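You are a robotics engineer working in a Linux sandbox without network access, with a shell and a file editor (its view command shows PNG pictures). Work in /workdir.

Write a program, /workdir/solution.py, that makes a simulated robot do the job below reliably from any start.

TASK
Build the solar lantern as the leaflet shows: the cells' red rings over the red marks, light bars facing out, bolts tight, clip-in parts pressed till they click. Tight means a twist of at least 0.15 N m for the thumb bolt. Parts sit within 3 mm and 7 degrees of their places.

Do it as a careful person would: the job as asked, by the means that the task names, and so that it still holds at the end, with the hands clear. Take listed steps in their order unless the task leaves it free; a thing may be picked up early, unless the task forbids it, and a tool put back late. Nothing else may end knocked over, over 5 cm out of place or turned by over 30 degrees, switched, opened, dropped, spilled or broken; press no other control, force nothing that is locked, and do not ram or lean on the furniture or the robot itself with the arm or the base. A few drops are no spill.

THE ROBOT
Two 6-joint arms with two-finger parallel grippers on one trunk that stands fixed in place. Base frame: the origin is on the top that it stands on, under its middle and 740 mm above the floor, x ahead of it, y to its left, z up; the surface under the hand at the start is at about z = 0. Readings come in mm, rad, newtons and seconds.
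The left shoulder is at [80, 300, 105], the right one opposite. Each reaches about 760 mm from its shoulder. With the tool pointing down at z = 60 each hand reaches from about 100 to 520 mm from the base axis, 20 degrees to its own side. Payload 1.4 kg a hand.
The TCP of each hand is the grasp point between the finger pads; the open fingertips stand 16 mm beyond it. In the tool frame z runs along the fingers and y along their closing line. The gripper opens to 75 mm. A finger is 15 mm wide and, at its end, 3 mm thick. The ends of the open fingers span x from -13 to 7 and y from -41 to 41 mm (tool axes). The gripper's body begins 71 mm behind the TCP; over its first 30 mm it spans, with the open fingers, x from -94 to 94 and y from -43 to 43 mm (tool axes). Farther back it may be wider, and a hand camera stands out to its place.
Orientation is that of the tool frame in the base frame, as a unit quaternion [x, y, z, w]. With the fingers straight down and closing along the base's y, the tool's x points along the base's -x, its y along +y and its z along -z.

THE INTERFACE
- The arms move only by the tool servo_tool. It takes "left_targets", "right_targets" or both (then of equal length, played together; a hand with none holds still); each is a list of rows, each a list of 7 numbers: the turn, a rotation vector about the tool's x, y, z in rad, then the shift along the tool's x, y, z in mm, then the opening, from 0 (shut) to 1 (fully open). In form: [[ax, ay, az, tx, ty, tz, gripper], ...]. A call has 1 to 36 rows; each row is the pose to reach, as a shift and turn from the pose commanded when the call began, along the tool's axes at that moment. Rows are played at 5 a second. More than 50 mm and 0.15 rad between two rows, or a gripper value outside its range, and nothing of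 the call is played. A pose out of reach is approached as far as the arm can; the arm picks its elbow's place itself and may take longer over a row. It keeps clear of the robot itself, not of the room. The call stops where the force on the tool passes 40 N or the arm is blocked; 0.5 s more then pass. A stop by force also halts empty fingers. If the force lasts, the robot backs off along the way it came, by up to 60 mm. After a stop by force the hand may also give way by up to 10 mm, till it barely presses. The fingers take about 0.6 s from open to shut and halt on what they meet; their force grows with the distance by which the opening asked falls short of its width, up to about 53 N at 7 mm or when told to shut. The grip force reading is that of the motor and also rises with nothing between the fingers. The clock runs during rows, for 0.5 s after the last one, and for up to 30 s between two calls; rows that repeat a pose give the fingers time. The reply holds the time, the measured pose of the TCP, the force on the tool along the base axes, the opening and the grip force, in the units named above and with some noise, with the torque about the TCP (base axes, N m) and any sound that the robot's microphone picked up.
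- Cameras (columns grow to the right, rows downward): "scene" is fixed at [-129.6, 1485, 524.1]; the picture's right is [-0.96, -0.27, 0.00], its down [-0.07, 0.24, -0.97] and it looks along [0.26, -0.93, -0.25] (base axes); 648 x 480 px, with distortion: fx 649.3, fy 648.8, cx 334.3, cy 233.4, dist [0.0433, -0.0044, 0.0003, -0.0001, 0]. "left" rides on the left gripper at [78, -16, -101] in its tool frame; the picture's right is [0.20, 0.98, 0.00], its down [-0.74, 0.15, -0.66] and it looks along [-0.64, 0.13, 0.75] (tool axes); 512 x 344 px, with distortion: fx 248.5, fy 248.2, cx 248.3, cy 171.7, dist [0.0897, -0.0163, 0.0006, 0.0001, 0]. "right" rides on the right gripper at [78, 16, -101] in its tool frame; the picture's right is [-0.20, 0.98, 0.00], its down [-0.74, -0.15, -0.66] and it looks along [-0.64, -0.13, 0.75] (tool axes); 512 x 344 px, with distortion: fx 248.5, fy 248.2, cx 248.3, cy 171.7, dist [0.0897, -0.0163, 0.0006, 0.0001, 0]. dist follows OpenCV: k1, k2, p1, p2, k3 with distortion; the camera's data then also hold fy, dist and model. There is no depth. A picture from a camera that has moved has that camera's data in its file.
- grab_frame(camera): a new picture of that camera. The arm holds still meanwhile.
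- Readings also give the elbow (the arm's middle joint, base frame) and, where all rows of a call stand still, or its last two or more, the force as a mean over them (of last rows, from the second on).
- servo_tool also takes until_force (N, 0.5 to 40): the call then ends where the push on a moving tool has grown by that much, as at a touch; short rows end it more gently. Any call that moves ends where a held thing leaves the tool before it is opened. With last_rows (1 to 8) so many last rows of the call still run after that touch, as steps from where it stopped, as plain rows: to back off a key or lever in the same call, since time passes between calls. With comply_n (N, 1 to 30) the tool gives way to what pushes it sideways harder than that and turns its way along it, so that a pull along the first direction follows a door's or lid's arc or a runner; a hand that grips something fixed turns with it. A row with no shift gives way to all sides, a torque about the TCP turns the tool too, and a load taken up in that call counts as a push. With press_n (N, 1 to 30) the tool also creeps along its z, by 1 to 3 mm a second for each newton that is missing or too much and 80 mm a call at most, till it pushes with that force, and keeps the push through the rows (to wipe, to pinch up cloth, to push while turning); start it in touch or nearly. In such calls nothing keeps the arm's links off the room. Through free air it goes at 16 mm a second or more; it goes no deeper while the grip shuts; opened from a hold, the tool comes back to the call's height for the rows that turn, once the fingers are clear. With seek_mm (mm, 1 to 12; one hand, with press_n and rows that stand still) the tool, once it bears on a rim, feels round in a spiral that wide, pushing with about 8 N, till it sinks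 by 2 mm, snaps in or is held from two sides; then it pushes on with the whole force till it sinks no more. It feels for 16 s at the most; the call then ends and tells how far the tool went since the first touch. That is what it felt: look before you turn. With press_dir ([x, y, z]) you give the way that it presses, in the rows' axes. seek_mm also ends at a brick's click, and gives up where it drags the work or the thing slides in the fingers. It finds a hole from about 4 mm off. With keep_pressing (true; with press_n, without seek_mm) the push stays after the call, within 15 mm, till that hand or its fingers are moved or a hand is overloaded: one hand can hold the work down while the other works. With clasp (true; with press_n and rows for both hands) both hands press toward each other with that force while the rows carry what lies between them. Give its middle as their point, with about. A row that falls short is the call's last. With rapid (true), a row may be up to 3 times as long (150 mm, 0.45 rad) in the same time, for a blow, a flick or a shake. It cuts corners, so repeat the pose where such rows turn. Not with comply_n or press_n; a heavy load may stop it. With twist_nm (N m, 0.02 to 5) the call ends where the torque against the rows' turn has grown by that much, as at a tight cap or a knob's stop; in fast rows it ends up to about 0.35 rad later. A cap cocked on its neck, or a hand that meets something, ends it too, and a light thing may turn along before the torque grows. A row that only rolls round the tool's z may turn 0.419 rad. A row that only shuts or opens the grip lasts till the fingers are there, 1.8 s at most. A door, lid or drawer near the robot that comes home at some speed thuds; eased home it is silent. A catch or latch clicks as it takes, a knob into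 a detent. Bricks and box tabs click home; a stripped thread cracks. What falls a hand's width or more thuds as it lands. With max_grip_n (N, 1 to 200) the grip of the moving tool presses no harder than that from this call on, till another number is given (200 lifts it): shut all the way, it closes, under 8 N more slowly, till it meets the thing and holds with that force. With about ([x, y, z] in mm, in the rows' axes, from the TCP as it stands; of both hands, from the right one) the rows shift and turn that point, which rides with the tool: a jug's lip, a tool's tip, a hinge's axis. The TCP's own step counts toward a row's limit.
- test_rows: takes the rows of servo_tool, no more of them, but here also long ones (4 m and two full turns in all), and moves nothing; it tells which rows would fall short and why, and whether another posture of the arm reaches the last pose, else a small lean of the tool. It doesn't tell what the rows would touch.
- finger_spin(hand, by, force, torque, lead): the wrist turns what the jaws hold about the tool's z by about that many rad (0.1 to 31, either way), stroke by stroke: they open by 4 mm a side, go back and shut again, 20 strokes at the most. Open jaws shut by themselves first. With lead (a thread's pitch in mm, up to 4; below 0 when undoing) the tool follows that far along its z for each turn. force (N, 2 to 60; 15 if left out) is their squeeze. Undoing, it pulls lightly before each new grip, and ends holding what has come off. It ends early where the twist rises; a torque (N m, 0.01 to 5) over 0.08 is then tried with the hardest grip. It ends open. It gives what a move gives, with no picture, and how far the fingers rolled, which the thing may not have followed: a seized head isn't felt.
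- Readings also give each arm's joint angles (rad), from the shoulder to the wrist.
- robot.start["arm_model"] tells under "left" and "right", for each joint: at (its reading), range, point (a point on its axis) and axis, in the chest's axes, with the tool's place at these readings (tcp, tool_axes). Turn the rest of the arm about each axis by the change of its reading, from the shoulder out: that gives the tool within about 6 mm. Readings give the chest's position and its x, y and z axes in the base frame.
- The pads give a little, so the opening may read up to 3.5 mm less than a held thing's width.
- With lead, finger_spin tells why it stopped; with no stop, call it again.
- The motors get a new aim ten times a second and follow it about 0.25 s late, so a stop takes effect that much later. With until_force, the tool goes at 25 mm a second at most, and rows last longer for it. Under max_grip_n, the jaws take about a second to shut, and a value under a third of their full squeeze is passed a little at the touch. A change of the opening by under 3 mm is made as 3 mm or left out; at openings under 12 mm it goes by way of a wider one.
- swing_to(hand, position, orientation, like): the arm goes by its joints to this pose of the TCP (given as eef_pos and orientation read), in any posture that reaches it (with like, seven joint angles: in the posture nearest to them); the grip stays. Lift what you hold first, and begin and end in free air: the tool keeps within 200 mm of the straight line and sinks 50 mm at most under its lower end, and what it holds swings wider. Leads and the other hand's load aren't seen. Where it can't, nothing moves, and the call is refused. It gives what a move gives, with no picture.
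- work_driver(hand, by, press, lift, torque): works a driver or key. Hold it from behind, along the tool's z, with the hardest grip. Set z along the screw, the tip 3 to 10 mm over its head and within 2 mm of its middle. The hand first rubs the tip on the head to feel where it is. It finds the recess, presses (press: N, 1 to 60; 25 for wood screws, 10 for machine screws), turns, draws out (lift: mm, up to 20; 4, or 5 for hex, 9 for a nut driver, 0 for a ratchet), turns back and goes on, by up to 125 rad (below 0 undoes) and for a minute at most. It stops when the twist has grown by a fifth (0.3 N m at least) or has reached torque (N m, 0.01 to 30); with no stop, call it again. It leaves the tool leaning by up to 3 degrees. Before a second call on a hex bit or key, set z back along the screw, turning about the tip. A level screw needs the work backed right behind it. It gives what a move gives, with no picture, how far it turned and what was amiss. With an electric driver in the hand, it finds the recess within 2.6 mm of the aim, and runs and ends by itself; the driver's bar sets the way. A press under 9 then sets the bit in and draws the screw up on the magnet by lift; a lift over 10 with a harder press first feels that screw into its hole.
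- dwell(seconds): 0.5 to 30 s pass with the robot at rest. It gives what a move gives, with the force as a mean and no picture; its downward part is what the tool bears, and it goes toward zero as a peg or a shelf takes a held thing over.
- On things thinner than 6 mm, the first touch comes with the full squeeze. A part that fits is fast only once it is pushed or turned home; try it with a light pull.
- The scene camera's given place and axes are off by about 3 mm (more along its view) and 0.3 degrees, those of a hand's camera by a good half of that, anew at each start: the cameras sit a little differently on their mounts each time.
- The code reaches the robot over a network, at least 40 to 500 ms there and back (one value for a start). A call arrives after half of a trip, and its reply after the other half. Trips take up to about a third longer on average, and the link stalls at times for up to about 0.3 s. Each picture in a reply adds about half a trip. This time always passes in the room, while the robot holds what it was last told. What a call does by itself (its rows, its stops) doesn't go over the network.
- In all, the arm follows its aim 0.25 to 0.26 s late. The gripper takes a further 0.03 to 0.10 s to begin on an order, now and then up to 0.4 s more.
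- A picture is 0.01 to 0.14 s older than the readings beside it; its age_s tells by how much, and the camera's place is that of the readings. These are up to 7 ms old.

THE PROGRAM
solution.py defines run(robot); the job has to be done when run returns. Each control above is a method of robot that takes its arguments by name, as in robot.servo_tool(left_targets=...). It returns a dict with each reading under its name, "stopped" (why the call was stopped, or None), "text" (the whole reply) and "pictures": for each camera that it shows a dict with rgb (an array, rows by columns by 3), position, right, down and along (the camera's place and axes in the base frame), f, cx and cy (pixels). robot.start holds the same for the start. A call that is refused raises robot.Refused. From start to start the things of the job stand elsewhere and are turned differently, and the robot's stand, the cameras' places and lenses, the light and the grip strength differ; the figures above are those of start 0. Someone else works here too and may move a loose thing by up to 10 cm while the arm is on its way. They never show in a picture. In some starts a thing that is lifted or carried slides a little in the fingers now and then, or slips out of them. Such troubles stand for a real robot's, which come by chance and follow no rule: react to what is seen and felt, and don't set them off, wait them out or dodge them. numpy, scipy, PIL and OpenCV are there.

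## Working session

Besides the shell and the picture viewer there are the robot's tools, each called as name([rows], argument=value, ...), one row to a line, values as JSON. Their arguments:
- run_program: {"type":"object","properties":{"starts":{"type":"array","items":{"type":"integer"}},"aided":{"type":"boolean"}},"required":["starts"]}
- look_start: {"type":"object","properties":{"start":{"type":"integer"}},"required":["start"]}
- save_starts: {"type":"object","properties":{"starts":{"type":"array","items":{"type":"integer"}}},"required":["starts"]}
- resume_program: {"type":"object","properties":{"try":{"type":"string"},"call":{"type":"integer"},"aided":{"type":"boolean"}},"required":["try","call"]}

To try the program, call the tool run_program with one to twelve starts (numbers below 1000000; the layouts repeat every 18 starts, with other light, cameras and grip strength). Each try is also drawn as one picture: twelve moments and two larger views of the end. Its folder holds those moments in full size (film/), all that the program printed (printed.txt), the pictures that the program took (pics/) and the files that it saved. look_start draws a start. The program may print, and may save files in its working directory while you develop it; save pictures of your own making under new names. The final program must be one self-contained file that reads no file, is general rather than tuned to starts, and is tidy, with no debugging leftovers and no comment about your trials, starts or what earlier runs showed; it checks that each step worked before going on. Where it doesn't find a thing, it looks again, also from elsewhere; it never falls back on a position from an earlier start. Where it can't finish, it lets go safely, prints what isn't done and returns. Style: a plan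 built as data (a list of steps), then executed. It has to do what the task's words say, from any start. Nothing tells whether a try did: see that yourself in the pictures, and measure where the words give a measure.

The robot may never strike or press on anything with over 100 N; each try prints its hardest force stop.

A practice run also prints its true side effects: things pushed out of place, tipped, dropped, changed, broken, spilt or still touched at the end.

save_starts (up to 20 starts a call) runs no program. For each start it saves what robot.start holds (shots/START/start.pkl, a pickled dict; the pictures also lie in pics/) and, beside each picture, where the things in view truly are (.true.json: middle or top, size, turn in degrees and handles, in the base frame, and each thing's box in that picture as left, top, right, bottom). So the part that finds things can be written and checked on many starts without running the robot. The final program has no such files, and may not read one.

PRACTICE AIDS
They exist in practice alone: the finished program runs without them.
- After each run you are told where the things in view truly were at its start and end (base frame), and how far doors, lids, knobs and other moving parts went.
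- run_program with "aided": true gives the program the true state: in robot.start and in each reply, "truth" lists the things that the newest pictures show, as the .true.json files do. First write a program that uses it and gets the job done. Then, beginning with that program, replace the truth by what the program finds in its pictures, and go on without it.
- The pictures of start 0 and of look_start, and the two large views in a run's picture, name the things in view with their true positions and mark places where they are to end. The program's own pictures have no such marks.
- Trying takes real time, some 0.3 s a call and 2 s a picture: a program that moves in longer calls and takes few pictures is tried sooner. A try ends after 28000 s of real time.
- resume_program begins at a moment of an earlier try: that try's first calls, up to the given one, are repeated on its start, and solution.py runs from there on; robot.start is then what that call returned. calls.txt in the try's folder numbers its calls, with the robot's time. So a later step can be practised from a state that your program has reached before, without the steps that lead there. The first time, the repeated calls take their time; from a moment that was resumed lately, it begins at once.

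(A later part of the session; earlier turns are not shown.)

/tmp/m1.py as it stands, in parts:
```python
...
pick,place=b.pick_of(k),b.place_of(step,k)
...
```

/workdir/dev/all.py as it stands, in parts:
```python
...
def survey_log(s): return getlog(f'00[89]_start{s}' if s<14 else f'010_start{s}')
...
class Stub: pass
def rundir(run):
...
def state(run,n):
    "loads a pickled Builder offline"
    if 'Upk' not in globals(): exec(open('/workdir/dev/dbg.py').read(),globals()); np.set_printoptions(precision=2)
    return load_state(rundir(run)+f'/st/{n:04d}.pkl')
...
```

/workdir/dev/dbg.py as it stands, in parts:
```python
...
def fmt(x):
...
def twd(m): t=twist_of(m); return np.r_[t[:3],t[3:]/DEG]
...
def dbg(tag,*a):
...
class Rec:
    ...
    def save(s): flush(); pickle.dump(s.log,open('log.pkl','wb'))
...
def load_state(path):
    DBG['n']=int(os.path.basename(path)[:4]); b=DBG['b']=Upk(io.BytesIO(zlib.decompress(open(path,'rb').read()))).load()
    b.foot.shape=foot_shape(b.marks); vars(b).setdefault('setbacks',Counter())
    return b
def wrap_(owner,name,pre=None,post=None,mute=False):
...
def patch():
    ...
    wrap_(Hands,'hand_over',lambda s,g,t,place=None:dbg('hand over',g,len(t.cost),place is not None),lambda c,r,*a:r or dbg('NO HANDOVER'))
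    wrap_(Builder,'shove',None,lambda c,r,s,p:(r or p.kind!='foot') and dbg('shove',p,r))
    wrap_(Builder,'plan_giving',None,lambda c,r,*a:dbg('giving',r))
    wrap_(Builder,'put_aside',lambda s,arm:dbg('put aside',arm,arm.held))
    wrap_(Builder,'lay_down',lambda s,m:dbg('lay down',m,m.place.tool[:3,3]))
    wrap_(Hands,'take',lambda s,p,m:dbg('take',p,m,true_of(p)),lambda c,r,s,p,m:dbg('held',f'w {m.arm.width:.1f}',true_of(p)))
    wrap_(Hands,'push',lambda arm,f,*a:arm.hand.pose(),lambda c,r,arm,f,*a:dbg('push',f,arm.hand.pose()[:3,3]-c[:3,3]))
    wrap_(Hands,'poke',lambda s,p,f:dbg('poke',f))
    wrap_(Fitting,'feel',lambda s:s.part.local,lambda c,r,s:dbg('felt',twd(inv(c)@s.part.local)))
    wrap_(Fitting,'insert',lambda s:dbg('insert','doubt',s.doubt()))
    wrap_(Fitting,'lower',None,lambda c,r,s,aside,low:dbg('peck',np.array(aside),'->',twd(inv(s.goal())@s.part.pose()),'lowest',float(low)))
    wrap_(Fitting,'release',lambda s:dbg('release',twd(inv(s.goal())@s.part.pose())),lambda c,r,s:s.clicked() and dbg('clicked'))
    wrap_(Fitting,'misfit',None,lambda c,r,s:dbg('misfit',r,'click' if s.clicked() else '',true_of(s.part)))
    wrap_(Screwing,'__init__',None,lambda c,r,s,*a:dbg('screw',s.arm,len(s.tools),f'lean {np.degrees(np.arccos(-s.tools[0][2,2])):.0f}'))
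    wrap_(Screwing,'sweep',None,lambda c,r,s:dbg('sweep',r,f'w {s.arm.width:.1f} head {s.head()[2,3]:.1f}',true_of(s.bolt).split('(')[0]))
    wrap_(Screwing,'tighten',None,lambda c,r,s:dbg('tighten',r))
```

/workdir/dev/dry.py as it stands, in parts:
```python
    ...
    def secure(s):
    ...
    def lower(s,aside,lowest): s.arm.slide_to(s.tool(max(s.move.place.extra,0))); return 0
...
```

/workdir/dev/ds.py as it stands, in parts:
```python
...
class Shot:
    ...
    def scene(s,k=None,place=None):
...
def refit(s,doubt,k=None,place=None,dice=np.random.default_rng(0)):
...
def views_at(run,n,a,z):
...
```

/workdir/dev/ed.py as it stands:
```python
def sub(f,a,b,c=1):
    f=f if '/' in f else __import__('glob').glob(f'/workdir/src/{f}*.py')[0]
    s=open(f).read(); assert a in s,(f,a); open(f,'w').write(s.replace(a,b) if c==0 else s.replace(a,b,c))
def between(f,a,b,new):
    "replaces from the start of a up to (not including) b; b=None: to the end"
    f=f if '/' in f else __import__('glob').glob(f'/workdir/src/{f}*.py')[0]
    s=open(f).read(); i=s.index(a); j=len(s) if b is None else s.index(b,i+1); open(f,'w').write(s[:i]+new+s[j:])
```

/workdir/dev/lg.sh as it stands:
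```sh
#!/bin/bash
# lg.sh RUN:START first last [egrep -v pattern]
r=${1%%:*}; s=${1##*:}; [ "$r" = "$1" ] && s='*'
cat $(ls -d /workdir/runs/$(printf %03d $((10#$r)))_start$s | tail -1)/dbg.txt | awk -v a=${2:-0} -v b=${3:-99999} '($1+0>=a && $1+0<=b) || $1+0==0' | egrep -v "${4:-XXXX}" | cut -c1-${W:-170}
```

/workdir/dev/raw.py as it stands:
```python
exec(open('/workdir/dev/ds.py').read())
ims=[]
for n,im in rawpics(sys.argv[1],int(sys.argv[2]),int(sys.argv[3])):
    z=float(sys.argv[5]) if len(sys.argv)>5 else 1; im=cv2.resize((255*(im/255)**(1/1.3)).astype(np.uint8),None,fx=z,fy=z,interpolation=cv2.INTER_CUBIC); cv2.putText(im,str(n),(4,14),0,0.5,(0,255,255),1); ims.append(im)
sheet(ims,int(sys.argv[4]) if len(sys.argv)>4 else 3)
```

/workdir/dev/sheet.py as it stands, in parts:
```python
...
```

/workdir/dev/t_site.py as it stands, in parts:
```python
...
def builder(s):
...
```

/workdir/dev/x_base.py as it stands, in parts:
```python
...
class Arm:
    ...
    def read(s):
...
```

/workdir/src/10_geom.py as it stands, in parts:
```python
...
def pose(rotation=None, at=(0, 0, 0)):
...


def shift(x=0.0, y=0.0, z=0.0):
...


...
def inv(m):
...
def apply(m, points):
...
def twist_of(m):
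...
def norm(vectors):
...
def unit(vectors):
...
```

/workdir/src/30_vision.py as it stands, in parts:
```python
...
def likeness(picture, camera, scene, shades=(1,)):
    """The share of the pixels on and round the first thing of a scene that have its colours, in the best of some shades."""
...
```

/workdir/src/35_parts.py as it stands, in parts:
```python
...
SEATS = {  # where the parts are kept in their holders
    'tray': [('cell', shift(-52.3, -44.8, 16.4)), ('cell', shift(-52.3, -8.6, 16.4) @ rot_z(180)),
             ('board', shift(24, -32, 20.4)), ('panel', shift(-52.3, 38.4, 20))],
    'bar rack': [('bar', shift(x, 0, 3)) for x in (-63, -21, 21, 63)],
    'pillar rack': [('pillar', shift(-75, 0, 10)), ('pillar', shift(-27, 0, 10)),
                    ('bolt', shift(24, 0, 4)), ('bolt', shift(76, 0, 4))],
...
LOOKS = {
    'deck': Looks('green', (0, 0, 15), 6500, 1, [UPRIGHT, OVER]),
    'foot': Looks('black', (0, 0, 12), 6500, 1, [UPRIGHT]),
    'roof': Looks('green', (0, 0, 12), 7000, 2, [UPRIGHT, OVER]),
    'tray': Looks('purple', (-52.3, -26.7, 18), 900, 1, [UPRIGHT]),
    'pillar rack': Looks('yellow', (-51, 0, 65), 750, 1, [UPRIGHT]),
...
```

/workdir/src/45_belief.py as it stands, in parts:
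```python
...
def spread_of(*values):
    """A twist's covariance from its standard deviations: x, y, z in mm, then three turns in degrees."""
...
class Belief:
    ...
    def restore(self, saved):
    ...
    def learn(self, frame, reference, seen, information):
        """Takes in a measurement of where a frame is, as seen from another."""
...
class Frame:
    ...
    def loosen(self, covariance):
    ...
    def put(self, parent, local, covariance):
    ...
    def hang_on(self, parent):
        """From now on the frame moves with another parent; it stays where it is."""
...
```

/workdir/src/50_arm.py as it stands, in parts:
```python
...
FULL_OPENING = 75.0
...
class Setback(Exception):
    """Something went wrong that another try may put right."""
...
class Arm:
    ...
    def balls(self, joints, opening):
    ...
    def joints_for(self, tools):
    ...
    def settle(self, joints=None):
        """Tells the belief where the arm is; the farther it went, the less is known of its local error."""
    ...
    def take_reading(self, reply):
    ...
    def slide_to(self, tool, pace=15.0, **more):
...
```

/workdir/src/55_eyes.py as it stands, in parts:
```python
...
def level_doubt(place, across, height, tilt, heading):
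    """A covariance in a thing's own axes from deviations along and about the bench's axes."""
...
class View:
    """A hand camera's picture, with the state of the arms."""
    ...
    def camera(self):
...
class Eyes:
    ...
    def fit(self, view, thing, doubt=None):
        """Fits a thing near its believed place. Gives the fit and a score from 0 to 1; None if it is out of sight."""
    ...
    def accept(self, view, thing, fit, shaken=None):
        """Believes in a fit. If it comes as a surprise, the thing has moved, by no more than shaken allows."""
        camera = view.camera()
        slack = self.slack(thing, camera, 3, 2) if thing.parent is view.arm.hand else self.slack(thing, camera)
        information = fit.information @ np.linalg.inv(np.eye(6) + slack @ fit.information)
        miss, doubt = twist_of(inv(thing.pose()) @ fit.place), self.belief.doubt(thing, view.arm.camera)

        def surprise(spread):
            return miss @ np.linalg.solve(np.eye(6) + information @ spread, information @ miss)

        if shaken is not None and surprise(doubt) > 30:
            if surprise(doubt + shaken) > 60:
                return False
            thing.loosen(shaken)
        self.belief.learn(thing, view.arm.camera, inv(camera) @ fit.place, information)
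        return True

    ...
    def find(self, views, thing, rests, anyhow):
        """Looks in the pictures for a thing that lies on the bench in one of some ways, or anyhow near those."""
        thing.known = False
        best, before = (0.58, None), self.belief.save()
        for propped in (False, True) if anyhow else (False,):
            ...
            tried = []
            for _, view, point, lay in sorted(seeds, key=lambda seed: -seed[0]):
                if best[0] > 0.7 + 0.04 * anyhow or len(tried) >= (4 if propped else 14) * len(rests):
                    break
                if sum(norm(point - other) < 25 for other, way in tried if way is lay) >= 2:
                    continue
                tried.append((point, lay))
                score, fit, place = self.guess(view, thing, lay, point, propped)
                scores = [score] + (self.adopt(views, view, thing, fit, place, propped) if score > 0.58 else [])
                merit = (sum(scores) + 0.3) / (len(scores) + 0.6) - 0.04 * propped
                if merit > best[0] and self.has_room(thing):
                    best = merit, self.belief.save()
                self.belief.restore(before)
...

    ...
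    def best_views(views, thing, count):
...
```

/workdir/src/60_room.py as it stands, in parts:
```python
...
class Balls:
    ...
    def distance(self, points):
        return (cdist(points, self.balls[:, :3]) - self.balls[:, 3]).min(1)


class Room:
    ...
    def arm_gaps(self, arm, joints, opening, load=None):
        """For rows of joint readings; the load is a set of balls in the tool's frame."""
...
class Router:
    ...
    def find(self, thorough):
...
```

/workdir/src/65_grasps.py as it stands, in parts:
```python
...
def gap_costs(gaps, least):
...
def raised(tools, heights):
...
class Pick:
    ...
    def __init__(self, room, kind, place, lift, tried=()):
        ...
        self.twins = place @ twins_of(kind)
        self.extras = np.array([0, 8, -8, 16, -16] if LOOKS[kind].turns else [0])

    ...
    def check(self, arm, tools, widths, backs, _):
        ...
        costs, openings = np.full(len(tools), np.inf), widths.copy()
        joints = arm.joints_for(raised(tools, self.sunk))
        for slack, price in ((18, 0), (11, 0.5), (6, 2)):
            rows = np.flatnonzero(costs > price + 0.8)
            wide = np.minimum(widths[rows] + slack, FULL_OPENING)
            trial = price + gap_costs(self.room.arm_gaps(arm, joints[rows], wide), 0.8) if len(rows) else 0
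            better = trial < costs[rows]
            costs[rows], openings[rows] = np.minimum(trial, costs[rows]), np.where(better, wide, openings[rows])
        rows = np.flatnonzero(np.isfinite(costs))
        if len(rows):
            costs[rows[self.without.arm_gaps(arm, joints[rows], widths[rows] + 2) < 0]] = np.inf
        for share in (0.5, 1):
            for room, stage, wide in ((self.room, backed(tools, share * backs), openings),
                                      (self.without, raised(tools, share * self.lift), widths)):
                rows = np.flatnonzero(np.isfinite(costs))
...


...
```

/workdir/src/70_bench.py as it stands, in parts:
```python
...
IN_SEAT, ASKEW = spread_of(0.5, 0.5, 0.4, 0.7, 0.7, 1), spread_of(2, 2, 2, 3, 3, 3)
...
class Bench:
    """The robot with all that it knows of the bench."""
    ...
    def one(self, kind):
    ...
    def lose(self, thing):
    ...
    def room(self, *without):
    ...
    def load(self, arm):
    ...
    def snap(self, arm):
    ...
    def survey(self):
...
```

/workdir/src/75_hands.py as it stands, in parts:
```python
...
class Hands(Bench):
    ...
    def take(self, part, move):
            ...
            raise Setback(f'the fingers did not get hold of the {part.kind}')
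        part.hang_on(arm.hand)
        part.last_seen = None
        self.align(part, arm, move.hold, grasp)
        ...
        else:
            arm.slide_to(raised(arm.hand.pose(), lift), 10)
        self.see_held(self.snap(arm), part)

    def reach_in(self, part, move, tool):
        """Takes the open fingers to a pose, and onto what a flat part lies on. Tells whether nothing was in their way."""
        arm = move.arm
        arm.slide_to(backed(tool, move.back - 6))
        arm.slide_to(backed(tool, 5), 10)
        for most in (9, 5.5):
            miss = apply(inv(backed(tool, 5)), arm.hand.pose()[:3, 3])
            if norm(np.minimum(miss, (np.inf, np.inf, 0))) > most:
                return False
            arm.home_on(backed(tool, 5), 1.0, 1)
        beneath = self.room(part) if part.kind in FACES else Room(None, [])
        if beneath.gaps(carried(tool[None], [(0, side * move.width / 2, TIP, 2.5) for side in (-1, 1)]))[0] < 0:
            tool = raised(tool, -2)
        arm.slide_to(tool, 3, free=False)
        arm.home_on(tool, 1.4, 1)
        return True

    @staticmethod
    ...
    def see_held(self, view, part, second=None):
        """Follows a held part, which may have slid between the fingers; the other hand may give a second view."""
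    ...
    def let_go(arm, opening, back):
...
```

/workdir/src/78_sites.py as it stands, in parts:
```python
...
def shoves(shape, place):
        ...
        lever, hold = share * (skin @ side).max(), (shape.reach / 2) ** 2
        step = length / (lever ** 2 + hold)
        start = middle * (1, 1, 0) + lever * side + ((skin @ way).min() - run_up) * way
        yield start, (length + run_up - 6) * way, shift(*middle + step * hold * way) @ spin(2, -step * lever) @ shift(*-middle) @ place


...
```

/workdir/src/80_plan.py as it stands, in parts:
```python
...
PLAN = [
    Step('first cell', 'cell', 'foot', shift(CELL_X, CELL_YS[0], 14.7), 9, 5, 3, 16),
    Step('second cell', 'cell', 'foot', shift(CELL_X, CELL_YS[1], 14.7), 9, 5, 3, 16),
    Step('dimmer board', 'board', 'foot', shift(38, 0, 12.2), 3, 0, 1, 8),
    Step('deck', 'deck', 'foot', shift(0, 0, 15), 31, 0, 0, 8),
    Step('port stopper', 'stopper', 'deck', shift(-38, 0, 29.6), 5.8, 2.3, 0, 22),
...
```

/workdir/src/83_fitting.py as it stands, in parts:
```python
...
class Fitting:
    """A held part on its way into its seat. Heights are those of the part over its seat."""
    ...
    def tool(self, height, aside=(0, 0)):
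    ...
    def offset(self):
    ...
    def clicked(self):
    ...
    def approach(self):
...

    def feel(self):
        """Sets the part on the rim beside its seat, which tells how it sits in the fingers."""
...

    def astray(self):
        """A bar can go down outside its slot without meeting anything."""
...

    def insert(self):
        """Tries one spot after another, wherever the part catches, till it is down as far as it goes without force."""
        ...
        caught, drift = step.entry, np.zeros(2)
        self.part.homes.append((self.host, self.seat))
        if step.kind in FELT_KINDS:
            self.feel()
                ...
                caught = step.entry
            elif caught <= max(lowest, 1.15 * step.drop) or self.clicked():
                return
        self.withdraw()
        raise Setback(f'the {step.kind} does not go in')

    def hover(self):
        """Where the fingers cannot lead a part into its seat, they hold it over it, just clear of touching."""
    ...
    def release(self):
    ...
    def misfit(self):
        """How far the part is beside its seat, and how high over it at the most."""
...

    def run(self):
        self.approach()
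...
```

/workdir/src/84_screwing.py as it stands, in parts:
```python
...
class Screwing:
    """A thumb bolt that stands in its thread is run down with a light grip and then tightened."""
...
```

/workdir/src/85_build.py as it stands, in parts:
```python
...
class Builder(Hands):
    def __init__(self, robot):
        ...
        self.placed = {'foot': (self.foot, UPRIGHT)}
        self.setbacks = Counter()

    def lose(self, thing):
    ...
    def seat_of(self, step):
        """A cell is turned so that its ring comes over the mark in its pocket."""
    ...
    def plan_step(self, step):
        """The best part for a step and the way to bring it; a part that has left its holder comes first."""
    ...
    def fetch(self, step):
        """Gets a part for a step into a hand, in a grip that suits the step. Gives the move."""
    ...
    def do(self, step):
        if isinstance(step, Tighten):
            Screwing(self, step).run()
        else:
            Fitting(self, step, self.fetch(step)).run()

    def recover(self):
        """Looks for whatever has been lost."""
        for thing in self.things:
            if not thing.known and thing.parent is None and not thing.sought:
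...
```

```bash
cd /workdir; cp -r src bak/src_027b 2>/dev/null; python3 - <<'P'
exec(open('dev/ed.py').read())
sub('60_',"""        return (cdist(points, self.balls[:, :3]) - self.balls[:, 3]).min(1)""",
"""        return np.concatenate([(cdist(some, self.balls[:, :3]) - self.balls[:, 3]).min(1)
                               for some in np.array_split(points, 1 + len(points) // 200)])""")
# skew, ledge
sub('65_',"""        self.extras = np.array([0, 8, -8, 16, -16] if LOOKS[kind].turns else [0])""",
"""        pliant = LOOKS[kind].turns and lift < 33  # a part that stands deep in a holder would jam in it if it were turned
        self.extras = np.array([0, 8, -8, 16, -16] if pliant else [0])""")
between('65_',"""        joints = arm.joints_for(raised(tools, self.sunk))""","""        for share in (0.5, 1):
            for room, stage""","""        joints = arm.joints_for(raised(tools, self.sunk))
        shut = self.without.arm_gaps(arm, joints, widths + 2)
        for slack, price in ((18, 0), (11, 0.5), (6, 2)):
            rows = np.flatnonzero((costs > price + 0.8) & (shut >= 0))
            if not len(rows):
                break
            wide = np.minimum(widths[rows] + slack, FULL_OPENING)
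            trial = price + gap_costs(self.room.arm_gaps(arm, joints[rows], wide), 0.8)
            if self.sunk:  # they must not come down beside a ledge and close on that
                trial[(shut[rows] < 3) & (self.without.arm_gaps(arm, joints[rows], wide) > shut[rows] + 0.5)] = np.inf
            better = trial < costs[rows]
            costs[rows], openings[rows] = np.minimum(trial, costs[rows]), np.where(better, wide, openings[rows])
""")
# holder came along
sub('75_',"""        part.hang_on(arm.hand)
        part.last_seen = None""","""        holder, seat = part.parent, part.local
        part.hang_on(arm.hand)
        part.last_seen = None""")
sub('75_',"""            arm.slide_to(raised(arm.hand.pose(), lift), 10)
        self.see_held(self.snap(arm), part)
""","""            arm.slide_to(raised(arm.hand.pose(), lift), 10)
        view = self.snap(arm)
        self.see_held(view, part)
        if isinstance(holder, Thing) and holder.kind in SEATS and self.came_along(view, holder, part.pose() @ inv(seat)):
            arm.slide_to(raised(arm.hand.pose(), -lift), 3, free=False)
            part.put(holder, seat, IN_SEAT)
            holder.loosen(level_doubt(holder.pose(), 3, 0.05, 0.05, 3))
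            self.let_go(arm, pick.opening, move.back)
            raise Setback(f'the {holder.kind} came up with the {part.kind}')

    def came_along(self, view, holder, place):
        \"\"\"Whether a picture shows a holder at some place in the air rather than on the bench.\"\"\"
        stays, old = self.eyes.fit(view, holder)[1], holder.local
        if stays is None or stays > 0.55:
            return False
        holder.local = place
        hangs = self.eyes.fit(view, holder, spread_of(3, 3, 6, 4, 4, 3))[1] or 0
        holder.local = old
        return hangs > max(stays + 0.1, 0.45)
""")
# weak fits do not overturn
sub('55_',"""            if surprise(doubt + shaken) > 60:""","""            if surprise(doubt + shaken) > 60 or fit.edges * fit.count < 13:""")
# rests
sub('55_',"""        best, before = (0.58, None), self.belief.save()""","""        best, before = (0.58, None, None), self.belief.save()""")
sub('55_',"""                if best[0] > 0.7 + 0.04 * anyhow or len(tried) >= (4 if propped else 14) * len(rests):
                    break
                if sum(norm(point - other) < 25 for other, way in tried if way is lay) >= 2:
                    continue
""","""                repeats = sum(norm(point - other) < 25 for other, way in tried if way is lay)
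                if best[0] > 0.7 + 0.04 * anyhow and (propped or repeats or norm(point - best[2]) > 25):
                    continue
                if repeats >= 2 or len(tried) >= (4 if propped else 14) * len(rests):
                    continue
""")
sub('55_',"""- 0.04 * propped
""","""- 0.04 * propped - 0.02 * (lay is not lays[0])
""")
sub('55_',"best = merit, self.belief.save()","best = merit, self.belief.save(), point")
# shove
sub('78_',"""        step = length / (lever ** 2 + hold)
""","""        if 0 < abs(lever) < 30:  # too short to turn the thing for sure
            continue
        step = length / (lever ** 2 + hold)
""")
# fitting
between('83_',"    def feel(self):","    def astray(self):",'''    def learn_height(self, height):
        """The part bears on the rim of its seat at a believed height, which tells how it sits in the fingers."""
        part, miss = self.part, self.step.entry - height
        up, ray = part.pose()[2, :3], unit(apply(inv(part.pose()), self.arm.camera.pose()[:3, 3]))
        part.loosen(block_diag(miss ** 2 * np.outer(ray, ray), np.zeros((3, 3))))
        self.builder.belief.learn(part, self.host, inv(self.host.pose()) @ raised(part.pose(), miss),
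                                  block_diag(np.outer(up, up) / 0.7 ** 2, np.zeros((3, 3))))

    def feel(self):
        """Sets the part on the rim beside its seat."""
        entry, aside = self.step.entry, 4.5 * self.builder.foot.pose()[:2, 1]
        self.arm.slide_to(self.tool(entry + 5, aside), 3)
        height = self.lower(aside, entry - 6)
        if abs(height - entry) < 5:
            self.learn_height(height)
        self.arm.slide_to(raised(self.arm.hand.pose(), 5), 3)

''')
sub('83_',"""        self.part.homes.append((self.host, self.seat))
        if step.kind in FELT""","""        if step.kind in FELT""")
sub('83_',"""            elif caught <= max(lowest, 1.15 * step.drop) or self.clicked():
                return
""","""            elif caught <= max(lowest, 1.15 * step.drop) or self.clicked():
                return
            elif step.kind in ('bar', 'bolt') and count == 0 and 2.6 < abs(caught - step.entry) < 6.5:
                self.learn_height(caught)
                caught = self.offset()[2]
""")
between('83_',"    def run(self):",None,'''    def came_home(self):
        """Whether the part has been found in its seat after a setback."""
        return self.part.known and self.part.parent is self.host and self.misfit()[0] < 2

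    def finish(self):
        self.secure()
        self.part.built = True
        self.builder.placed[self.step.name] = self.part, self.builder.seat_of(self.step) @ self.twin

    def run(self):
        self.approach()
        self.part.homes.append((self.host, self.seat))
        self.hover() if self.move.place.extra > self.step.entry else self.insert()
        self.release()
        self.finish()
''')
sub('85_',"""            Screwing(self, step).run()
        else:
            Fitting(self, step, self.fetch(step)).run()
""","""            Screwing(self, step).run()
        elif step.name in self.begun and self.begun[step.name].came_home():
            self.begun.pop(step.name).finish()
        else:
            self.begun[step.name] = Fitting(self, step, self.fetch(step))
            self.begun[step.name].run()
""")
sub('85_',"        self.setbacks = Counter()\n","        self.setbacks, self.begun = Counter(), {}\n")
sub('/workdir/dev/dbg.py',"vars(b).setdefault('setbacks',Counter())","vars(b).setdefault('setbacks',Counter()); vars(b).setdefault('begun',{})")
sub('/workdir/dev/dbg.py',"    wrap_(Fitting,'feel',lambda s:s.part.local,lambda c,r,s:dbg('felt',twd(inv(c)@s.part.local)))","    wrap_(Fitting,'learn_height',lambda s,h:s.part.local,lambda c,r,s,h:dbg('felt',twd(inv(c)@s.part.local)))")
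P
cat dev/t_find.py; python3 /tmp/m1.py | tail -1
cat > /tmp/m3.py <<'P'
exec(open('/workdir/dev/ds.py').read())
b,V=views_at('27:23',316,328,328)
rack=b.one('bar rack'); v=V[0]
print(b.eyes.fit(v,rack)[1])
old=rack.local; rack.local=shift(z=32)@old; f,s=b.eyes.fit(v,rack,spread_of(3,3,6,4,4,3)); print(s, twist_of(inv(rack.local)@f.place)); rack.local=old
print(b.came_along(v,rack,shift(z=32)@old))
b=state('27:23',316); print(fmt(b.plan_step(PLAN[7])[1]))
b=state('27:26',1002); p=b.one('panel'); print(fmt(b.plan_step(PLAN[-2])[1]), b.plan_step(PLAN[-2])[1].pick.tool[:3,3],p.pose()[:3,3])
P
python3 /tmp/m3.py
```

```text
exec(open('/workdir/dev/all.py').read())
for s in [int(a) for a in sys.argv[1:]]:
    log=survey_log(s); R=Stub(); R.start=log[0][2]; b=Bench(R); views=[]; A={a.side:a for a in b.arms}; t0=time.time()
    for n,k,r in log[1:]:
        if n=='grab_frame': [a.settle() for a in b.arms]; views.append(View(A[k['camera']],r['pictures'][k['camera']]))
        else: [a.take_reading(r) for a in A.values()]
    b.look_over=lambda:views; b.survey(); T=truths(log); out=[]
    for t in b.things[:12]:
        x=[x for x in T if x['name'].endswith(t.kind)]
        e=f"{norm(t.middle()[:2]-x[0]['centre'][:2]):.0f}" if x and t.known else '?' if t.known else 'MISSING'
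        if x and t.known and t.looks.turns and t.kind not in('stopper','handle'):
            c=360/t.looks.turns; e+=f"/{(yaw_of(t.pose())-x[0]['yaw']+c/2)%c-c/2:.0f}"
        out.append(f"{t.kind[:4]} {e}")
    print(s,f'{time.time()-t0:.0f}s',' '.join(out),'|',' '.join(f'{t.kind[0]}{t.lead:.2f}' for t in b.things if t.kind in('deck','cell','bar')),[m[0]>0 for m in b.marks],flush=True)
right c10.1 w15 | lean 19 x0 o26 c3.1 | - 184 16.840214490890503
0.5821005545806827
0.7915977561665339 [-7.7   0.48 -7.21  0.12  0.09 -0.04]
False
None
right c9.2 w44 | lean 7 x0 o62 c2.4 | lean 6 x5 o56 c3.6 [ 259.37 -106.8   150.11] [ 261.06 -107.63  133.23]
```

```bash
cd /workdir; python3 - <<'P'
exec(open('dev/ed.py').read())
sub('65_',"self.without.arm_gaps(arm, joints[rows], wide) > shut[rows] + 0.5","self.without.arm_gaps(arm, joints[rows], wide + 6) > shut[rows] + 0.5")
sub('75_',"stays is None or stays > 0.55","stays is None or stays > 0.68")
P
python3 /tmp/m3.py
cat > /tmp/m4.py <<'P'
exec(open('/workdir/dev/ds.py').read())
import re
H={'cell':'tray','board':'tray','panel':'tray','bar':'bar rack','pillar':'pillar rack','bolt':'pillar rack'}
for st in sys.argv[1:]:
    d=rundir(st); out=[]; kind=None
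    for l in open(d+'/dbg.txt'):
        w=l.split()
        if w[1]=='take': kind=w[2]
        if w[1]=='held' and kind in H:
            fs=glob.glob(d+f'/ov/{int(w[0]):04d}_*.pkl')
            if not fs: continue
            s=Shot(fs[0]); T=s.d['things']; ks=[i for i,t in enumerate(T) if t[0]==H[kind]]
            if not ks: continue
            def sc(place,doubt):
                f,l,m=refit(s,doubt,ks[0],place)
                if f is None: return 0
                S=s.scene(ks[0],f.place); return np.sqrt(f.edges*likeness(s.picture,s.cam,S))
            rise={'bar':34,'pillar':43,'bolt':49}.get(kind,25)
            a=sc(None,spread_of(.7,.7,.7,.3,.3,.3))
            if 0<a<0.68: out.append(f"{kind} {a:.2f}/{sc(shift(z=rise)@T[ks[0]][1],spread_of(3,3,6,4,4,3)):.2f}")
    print(st,out,flush=True)
P
python3 /tmp/m4.py 27:21 27:22 27:24 27:26 27:27 27:29 27:32 27:35 27:23
```

```text
0.5821005545806827
0.7915977561665339 [-7.7   0.48 -7.21  0.12  0.09 -0.04]
True
None
right c10.0 w44 | lean 7 x0 o55 c3.2 | lean 6 x5 o56 c3.6 [ 259.37 -106.8   150.11] [ 261.06 -107.63  133.23]
27:21 []
27:22 []
27:24 ['panel 0.66/0.67']
27:26 []
27:27 []
27:29 []
27:32 ['panel 0.67/0.56']
27:35 ['cell 0.63/0.65', 'panel 0.57/0.58']
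27:23 []
```

```bash
cd /workdir; cat > /tmp/m5.py <<'P'
exec(open('/workdir/dev/all.py').read())
for s in [int(a) for a in sys.argv[1:]]:
    log=survey_log(s); R=Stub(); R.start=log[0][2]; b=Bench(R); views=[]; A={a.side:a for a in b.arms}; t0=time.time()
    for n,k,r in log[1:]:
        if n=='grab_frame': [a.settle() for a in b.arms]; views.append(View(A[k['camera']],r['pictures'][k['camera']]))
        else: [a.take_reading(r) for a in A.values()]
    b.look_over=lambda:views; b.survey(); out=[]
    for kind in ('knob','core','globe','disc','stopper','roof'):
        t=b.one(kind)
        if not t.known or t.parent: continue
        p0=t.pose(); V=b.eyes.best_views(views,t,2); sv=b.belief.save(); b.lose(t)
        ok=b.find(V,t,True); out.append(f"{kind} {'ok' if ok and t.pose()[2,:3]@p0[2,:3]>0.95 and norm(t.pose()[:3,3]-p0[:3,3])<6 else (ok,t.pose()[2,:3],t.pose()[:3,3]-p0[:3,3])}")
        b.belief.restore(sv)
    print(s,f'{time.time()-t0:.0f}s',*out,flush=True)
P
(python3 /tmp/m5.py 0 1 2 3 4 > /tmp/o1 2>&1 &) ; python3 /tmp/m5.py 5 6 7 8 9 2>&1; sleep 5; cat /tmp/o1
```

```text
5 48s knob ok core ok globe ok disc ok stopper ok roof ok
6 61s knob ok core ok globe ok disc ok stopper ok roof ok
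7 60s knob ok core ok globe ok disc ok stopper ok roof ok
8 39s knob ok core ok globe ok disc ok stopper ok roof ok
9 53s knob ok core ok globe ok disc ok stopper ok roof ok
0 45s knob ok core ok globe ok disc ok stopper ok roof ok
1 46s knob ok core ok globe ok disc ok stopper ok roof ok
2 60s knob ok core ok globe ok disc ok stopper ok roof ok
3 37s knob ok core ok globe ok disc ok stopper ok roof ok
4 33s knob ok core ok globe ok disc ok stopper ok roof ok
```

```bash
cd /workdir; cat src/84_screwing.py; W=200 dev/lg.sh 27:21 715 770;  W=200 dev/lg.sh 27:35 840 868; grep -h "tighten " runs/027_*/dbg.txt | awk '{print $3}' | sort | uniq -c
```

```text
# ---------------------------------------------------------------- turning a thumb bolt

HEAD, HEAD_WIDTH, THREAD, PITCH, STROKE_STEP = 134.0, 22.0, 5.5, 0.8, 8
ON_HEAD = (TIP - 3) * EZ
Stroke = namedtuple('Stroke', 'cost arm tools')


def plan_stroke(room, arm, low, high):
    """The best clockwise sweep of a hand round an upright bolt's head that goes down from one point to another."""
    best, headings = Stroke(np.inf, arm, None), np.arange(720, 0, -STROKE_STEP)
    for lean in (0, 5, -5, 10, -10, 15, -15, 22, -22, 30, -30):
        tools = spin(2, headings * DEG) @ rot_y(lean) @ DOWN @ shift(*-ON_HEAD)
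        costs = reach_costs(arm, shift(*low) @ tools, backed(shift(*high) @ tools, 6))
        rows = np.flatnonzero(costs < 0.7)
        if len(rows):
            rows = rows[room.arm_gaps(arm, arm.joints_for(shift(*low) @ raised(tools[rows], 2)), HEAD_WIDTH + 9) > 1.5]
        for run in np.split(rows, np.flatnonzero(np.diff(rows) > 1) + 1):
            cost = abs(lean) / 10 + 60 / min(len(run) - 1, 20) if len(run) > 4 else np.inf
            if cost < best.cost:
                spare = max(len(run) - 21, 0) // 2
                best = Stroke(cost, arm, tools[run[spare:spare + 21]])
    return best


class Screwing:
    """A thumb bolt that stands in its thread is run down with a light grip and then tightened."""

    def __init__(self, builder, step):
        self.builder, self.step = builder, step
        self.bolt, seat = builder.placed[step.host]
        high = self.head()[:3, 3]
        low = high - (high[2] - (seat[2, 3] + HEAD - THREAD)) * EZ
        _, self.arm, self.tools = min((plan_stroke(builder.room(self.bolt), arm, low, high) for arm in builder.arms),
                                      key=lambda stroke: stroke.cost)
        if self.tools is None:
            raise Trouble('no hand can turn the bolt')

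    def head(self):
        return shift(*apply(self.bolt.pose(), HEAD * EZ))

    def look(self):
        view = self.builder.snap(self.arm)
        self.builder.see_lantern(view, self.step)
        self.bolt.loosen(spread_of(0.2, 0.2, 0.7, 0.05, 0.05, 0))
        self.builder.eyes.observe(view, self.bolt, 0.38)

    def swing_back(self, number):
        """Opens the fingers and takes them round to a numbered place in the stroke."""
        arm, path = self.arm, self.arm.joints_for(self.head() @ self.tools)
        if arm.opening < HEAD_WIDTH:
            arm.grip(HEAD_WIDTH + 9)
        if arm.adrift:
            arm.anchor()
        now = np.nanargmin(norm(path - arm.joints))
        arm.follow([joints for joints in path[np.linspace(now, number, abs(now - number) + 1).astype(int)]
                    if np.isfinite(joints).all()])
        self.look()
        arm.home_on(self.head() @ self.tools[number], 0.8, 1)

    def sweep(self):
        """One stroke. Tells whether the bolt went round freely."""
        arm = self.arm
        self.swing_back(0)
        arm.grip(0, 14)
        if abs(arm.width - HEAD_WIDTH) > 4:
            raise Setback('the fingers missed the bolt')
        path = [joints + arm.give(joints, -3 * EZ, ON_HEAD) for joints in arm.joints_for(self.head() @ self.tools[1:])
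                if np.isfinite(joints).all()]
        return arm.follow(path, free=False, twist_nm=0.15)

    def tighten(self):
        """Winds the wrist up against the bolt, time after time. Tells whether the bolt bore the twist."""
        arm, borne = self.arm, 0
        self.swing_back(len(self.tools) // 3)
        arm.grip(0, 45)
        for count in range(8):
            down = -EZ @ arm.hand.pose()[:3, :3]
            screws = joint_screws(arm.sign, arm.joints)
            rates = np.linalg.solve(screws, np.r_[np.cross(ON_HEAD, down), down])
            aim = (arm.joints + screws[3:].T @ down * 1000 * self.step.twist / STIFFNESS
                   + arm.give(arm.joints, -min(2 * count, 10) * EZ, ON_HEAD) + np.where(rates > 0, *arm.lag) * (abs(rates) > 0.05))
            arm.play([arm.aim + (aim - arm.aim) * share for share in (0.25, 0.5, 0.75, 1, 1, 1)])
            borne += rates @ (STIFFNESS * (arm.aim - arm.joints)) / 1000 > self.step.twist
            if borne == 2:
                break
        arm.play([arm.aim + (arm.joints - arm.aim) * share for share in (0.5, 0.85)])
        return borne == 2

    def run(self):
        builder, arm = self.builder, self.arm
        builder.park(arm.other)
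        middle = self.tools[len(self.tools) // 2]
        if not any(builder.travel(arm, joints, HEAD_WIDTH + 12) for back in (16, 12, 8)
                   for joints in [arm.joints_for(backed(self.head() @ middle, back))] if joint_room(joints) > -0.02):
            raise Setback('no way to the bolt')
        self.look()
        arm.slide_to(self.head() @ middle, 5)
        strokes = int(THREAD / PITCH * 360 / (STROKE_STEP * (len(self.tools) - 1)))
        try:
            for count in range(2 * strokes):
                if (not self.sweep() or (count > strokes and count % 3 == 0)) and self.tighten():
                    break
            else:
                raise Setback('the bolt does not get tight')
        finally:
            builder.let_go(arm, HEAD_WIDTH + 12, 16)
        builder.placed[self.step.name] = builder.placed[self.step.host]
717 sweep True w 21.1 head 139.9 no truth
720 see r roof 0.79; bolt 0.82
723 # stopped in row 13 (right hand): the torque grew by the amount asked; the commanded pose is now the measured one
723 sweep False w 20.5 head 139.6 no truth
727 see r deck 0.71 [1. -2.5 0.4 -0. -0. -0.5]; roof 0.33; bolt 0.75 [1.9 0.  0. -0.  0.5 -0.2]
737 tighten True
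740 STATE before tightening thumb bolt 2 t=2962 cpu=304
740 screw right 20 lean 5
742 see r foot 0.00; deck 0.26; roof 0.35; deck 0.51 [21.5 22.2 0.3 -0. -0. -5.9]; roof 0.12; bolt 0.00
745 see r foot 0.00; deck 0.05; roof 0.15; foot 0.14; deck 0.18; roof 0.16
745 SETBACK the lantern is not where it was
748 STATE before tightening thumb bolt 2 t=2974 cpu=307
748 LOCATE foot [314.5 -87.3 10.1] true [281.0, -86.0, 10.0] yaw -69.0 tilt 0 (belief [314.5 -87.3 10.1] -68)
752 find foot True true [281.0, -86.0, 10.0] yaw -69.0 tilt 0 (belief [277.9 -82.7 10. ] -69) [0. 0. 1.]
754 find foot True true [281.0, -86.0, 10.0] yaw -69.0 tilt 0 (belief [278.5 -82.9 10. ] -69) [0. 0. 1.]
754 lead foot 0.00 False [[14.40 -11.10] [14.40 11.10]]
754 screw right 21 lean 5
756 see r foot 0.50 [1.5 0.2 0.8 0. -0.1 0.3]; deck 0.80; roof 0.82 [0.5 -0. -0.8 -0.1 0.1 -0.4]; bolt 0.81
759 see r foot 0.48 [0.1 0.1 1.  0. -0.1 0.1]; deck 0.73; roof 0.48; bolt 0.80 [-0.1 0.2 -1. -0.1 -0. -0. ]
762 sweep True w 20.7 head 145.2 no truth
765 see r foot 0.62; deck 0.72; roof 0.49; bolt 0.77
768 sweep True w 20.6 head 144.7 no truth
843 see r foot 0.36; deck 0.66 [-1.3 -1.5 0.  0. -0. -1.7]; roof 0.70; bolt 0.91
846 sweep True w 19.0 head 137.0 no truth
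850 see r foot 0.38; deck 0.74; roof 0.67; bolt 0.89
853 sweep True w 20.9 head 136.6 no truth
857 see r foot 0.37; deck 0.78 [-0.9 0.4 0.  0. -0. -0.3]; roof 0.72; bolt 0.92
859 SETBACK the fingers missed the bolt
862 STATE before tightening thumb bolt 1 t=2965 cpu=289
862 screw right 16 lean 0
865 see r foot 0.40; deck 0.78 [-0.8 -2.1 0. -0.1 -0. -0. ]; roof 0.71; bolt 0.50 [1.8 2. 1.7 0. 0. 0.2]
868 see r foot 0.23; deck 0.75 [-0.3 1.5 0.3 0.1 -0.1 -0.3]; roof 0.70; bolt 0.67 [0.5 0.1 -0.9 0.  0.  0. ]
      8 False
     14 True
```

```bash
cd /workdir; python3 - <<'P'
import pickle
L=pickle.load(open('runs/027_start21/log.pkl','rb'))
for n,name,kw,r in L:
    if 721<=n<=744: print(n,name,r.get('time'),r.get('right_eef_pos'),r.get('right_gripper_width'),r.get('right_contact_force'),r.get('right_torque'),[ (x['name'][-4:],x['centre'],x['yaw']) for x in r.get('truth') or [] if x['name'].endswith(('foot',))])
L=pickle.load(open('runs/027_start35/log.pkl','rb'))
for n,name,kw,r in L:
    if 854<=n<=861: print(n,name,r.get('time'),r.get('right_eef_pos'),r.get('right_gripper_width'),r.get('right_contact_force'))
P
python3 dev/raw.py 27:21 720 745 4 1
```

```text
721 servo_tool 1923.5 [259.2, -25.8, 153.4] 31.1 [-0.3, 0.5, 1.7] [-0.01, -0.02, -0.03] [('foot', [288.0, -80.0, 10.0], -61.0)]
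722 servo_tool 1926.0 [258.4, -26.4, 151.8] 21.0 [-0.7, -1.5, 2.2] [0.09, -0.09, 0.04] [('foot', [288.0, -80.0, 10.0], -62.0)]
723 servo_tool 1932.5 [259.5, -28.1, 152.2] 20.5 [-0.9, 0.0, 0.5] [-0.1, 0.0, -0.15] [('foot', [281.0, -86.0, 10.0], -69.0)]
724 servo_tool 1934.7 [261.0, -29.2, 152.4] 31.5 [-0.5, 0.2, -0.6] [-0.05, -0.02, -0.06] [('foot', [281.0, -86.0, 10.0], -69.0)]
725 swing_to 1936.1 [261.5, -29.5, 152.5] 31.5 [0.2, -0.4, 0.4] [-0.01, 0.0, 0.01] [('foot', [281.0, -86.0, 10.0], -69.0)]
726 servo_tool 1938.9 [257.7, -27.3, 156.3] 31.5 [-0.9, -0.8, -1.3] [-0.02, -0.05, -0.04] [('foot', [281.0, -86.0, 10.0], -69.0)]
727 grab_frame None None None None None [('foot', [281.0, -86.0, 10.0], -69.0)]
728 servo_tool 1941.8 [258.4, -27.7, 154.5] 31.5 [1.8, 2.8, 1.4] [-0.1, -0.02, -0.02] [('foot', [281.0, -86.0, 10.0], -69.0)]
729 servo_tool 1944.2 [259.3, -28.4, 154.6] 20.1 [0.8, 1.4, -0.6] [-0.06, -0.06, 0.03] [('foot', [281.0, -86.0, 10.0], -69.0)]
730 servo_tool 1946.6 [259.4, -28.3, 154.5] 20.1 [0.2, -0.7, 0.3] [0.02, 0.13, 0.26] [('foot', [281.0, -86.0, 10.0], -69.0)]
731 servo_tool 1949.0 [259.8, -28.7, 154.1] 20.1 [0.8, -0.8, 0.8] [-0.04, 0.03, 0.21] [('foot', [281.0, -86.0, 10.0], -69.0)]
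732 servo_tool 1951.3 [259.6, -28.6, 153.9] 20.1 [0.2, -1.0, 2.1] [-0.02, 0.06, 0.23] [('foot', [281.0, -86.0, 10.0], -69.0)]
733 servo_tool 1953.7 [259.7, -28.7, 153.7] 20.1 [0.0, 0.0, 6.3] [-0.03, 0.04, 0.23] [('foot', [281.0, -86.0, 10.0], -69.0)]
734 servo_tool 1956.0 [259.7, -28.7, 153.6] 20.1 [0.8, -0.1, 9.2] [-0.05, 0.06, 0.2] [('foot', [281.0, -86.0, 10.0], -69.0)]
735 servo_tool 1958.4 [259.7, -28.8, 153.4] 20.1 [1.7, 0.5, 11.8] [-0.02, 0.07, 0.21] [('foot', [281.0, -86.0, 10.0], -69.0)]
736 servo_tool 1960.8 [259.7, -28.8, 153.3] 20.1 [-1.0, 1.3, 9.1] [-0.11, -0.08, 0.18] [('foot', [281.0, -86.0, 10.0], -69.0)]
737 servo_tool 1962.5 [259.1, -28.2, 154.1] 20.1 [-0.2, 0.1, 1.9] [0.0, -0.01, 0.06] [('foot', [281.0, -86.0, 10.0], -69.0)]
738 servo_tool 1963.8 [258.8, -27.9, 154.3] 20.1 [0.9, 0.3, 1.4] [-0.05, 0.02, 0.05] [('foot', [281.0, -86.0, 10.0], -69.0)]
739 servo_tool 1966.3 [258.9, -28.1, 154.2] 34.1 [0.3, 1.2, 1.0] [-0.03, 0.01, -0.02] [('foot', [281.0, -86.0, 10.0], -69.0)]
740 servo_tool 1968.3 [259.0, -29.5, 169.4] 34.1 [-2.6, -2.9, -2.4] [-0.01, -0.05, -0.02] [('foot', [281.0, -86.0, 10.0], -69.0)]
741 servo_tool 1972.1 [311.8, -135.8, 174.9] 34.1 [-0.2, 0.5, 1.0] [0.05, -0.02, 0.01] [('foot', [281.0, -86.0, 10.0], -69.0)]
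742 grab_frame None None None None None [('foot', [281.0, -86.0, 10.0], -69.0)]
743 servo_tool 1977.2 [337.7, -145.7, 160.0] 34.1 [-2.7, -0.8, -1.8] [-0.02, 0.04, 0.02] [('foot', [281.0, -86.0, 10.0], -69.0)]
744 servo_tool 1980.9 [338.2, -147.1, 159.6] 34.1 [3.7, 1.4, 0.6] [-0.02, -0.01, -0.04] [('foot', [281.0, -86.0, 10.0], -69.0)]
854 servo_tool 1733.3 [164.0, -188.4, 152.9] 30.7 [-1.1, -2.8, 5.3]
855 swing_to 1734.3 [164.1, -191.4, 153.0] 30.8 [0.8, -1.2, 1.6]
856 servo_tool 1739.2 [163.6, -191.9, 151.6] 30.7 [-1.0, -3.3, 2.1]
857 grab_frame None None None None
858 servo_tool 1741.7 [169.5, -174.3, 152.6] 30.9 [-0.2, -0.6, 0.6]
859 servo_tool 1745.1 [170.8, -169.6, 153.2] 0.0 [0.0, 0.4, 1.3]
860 servo_tool 1746.2 [170.7, -169.6, 153.2] 0.0 [-0.5, -0.2, -0.5]
861 servo_tool 1748.0 [175.2, -167.4, 153.8] 34.0 [0.5, 0.0, 0.0]
```

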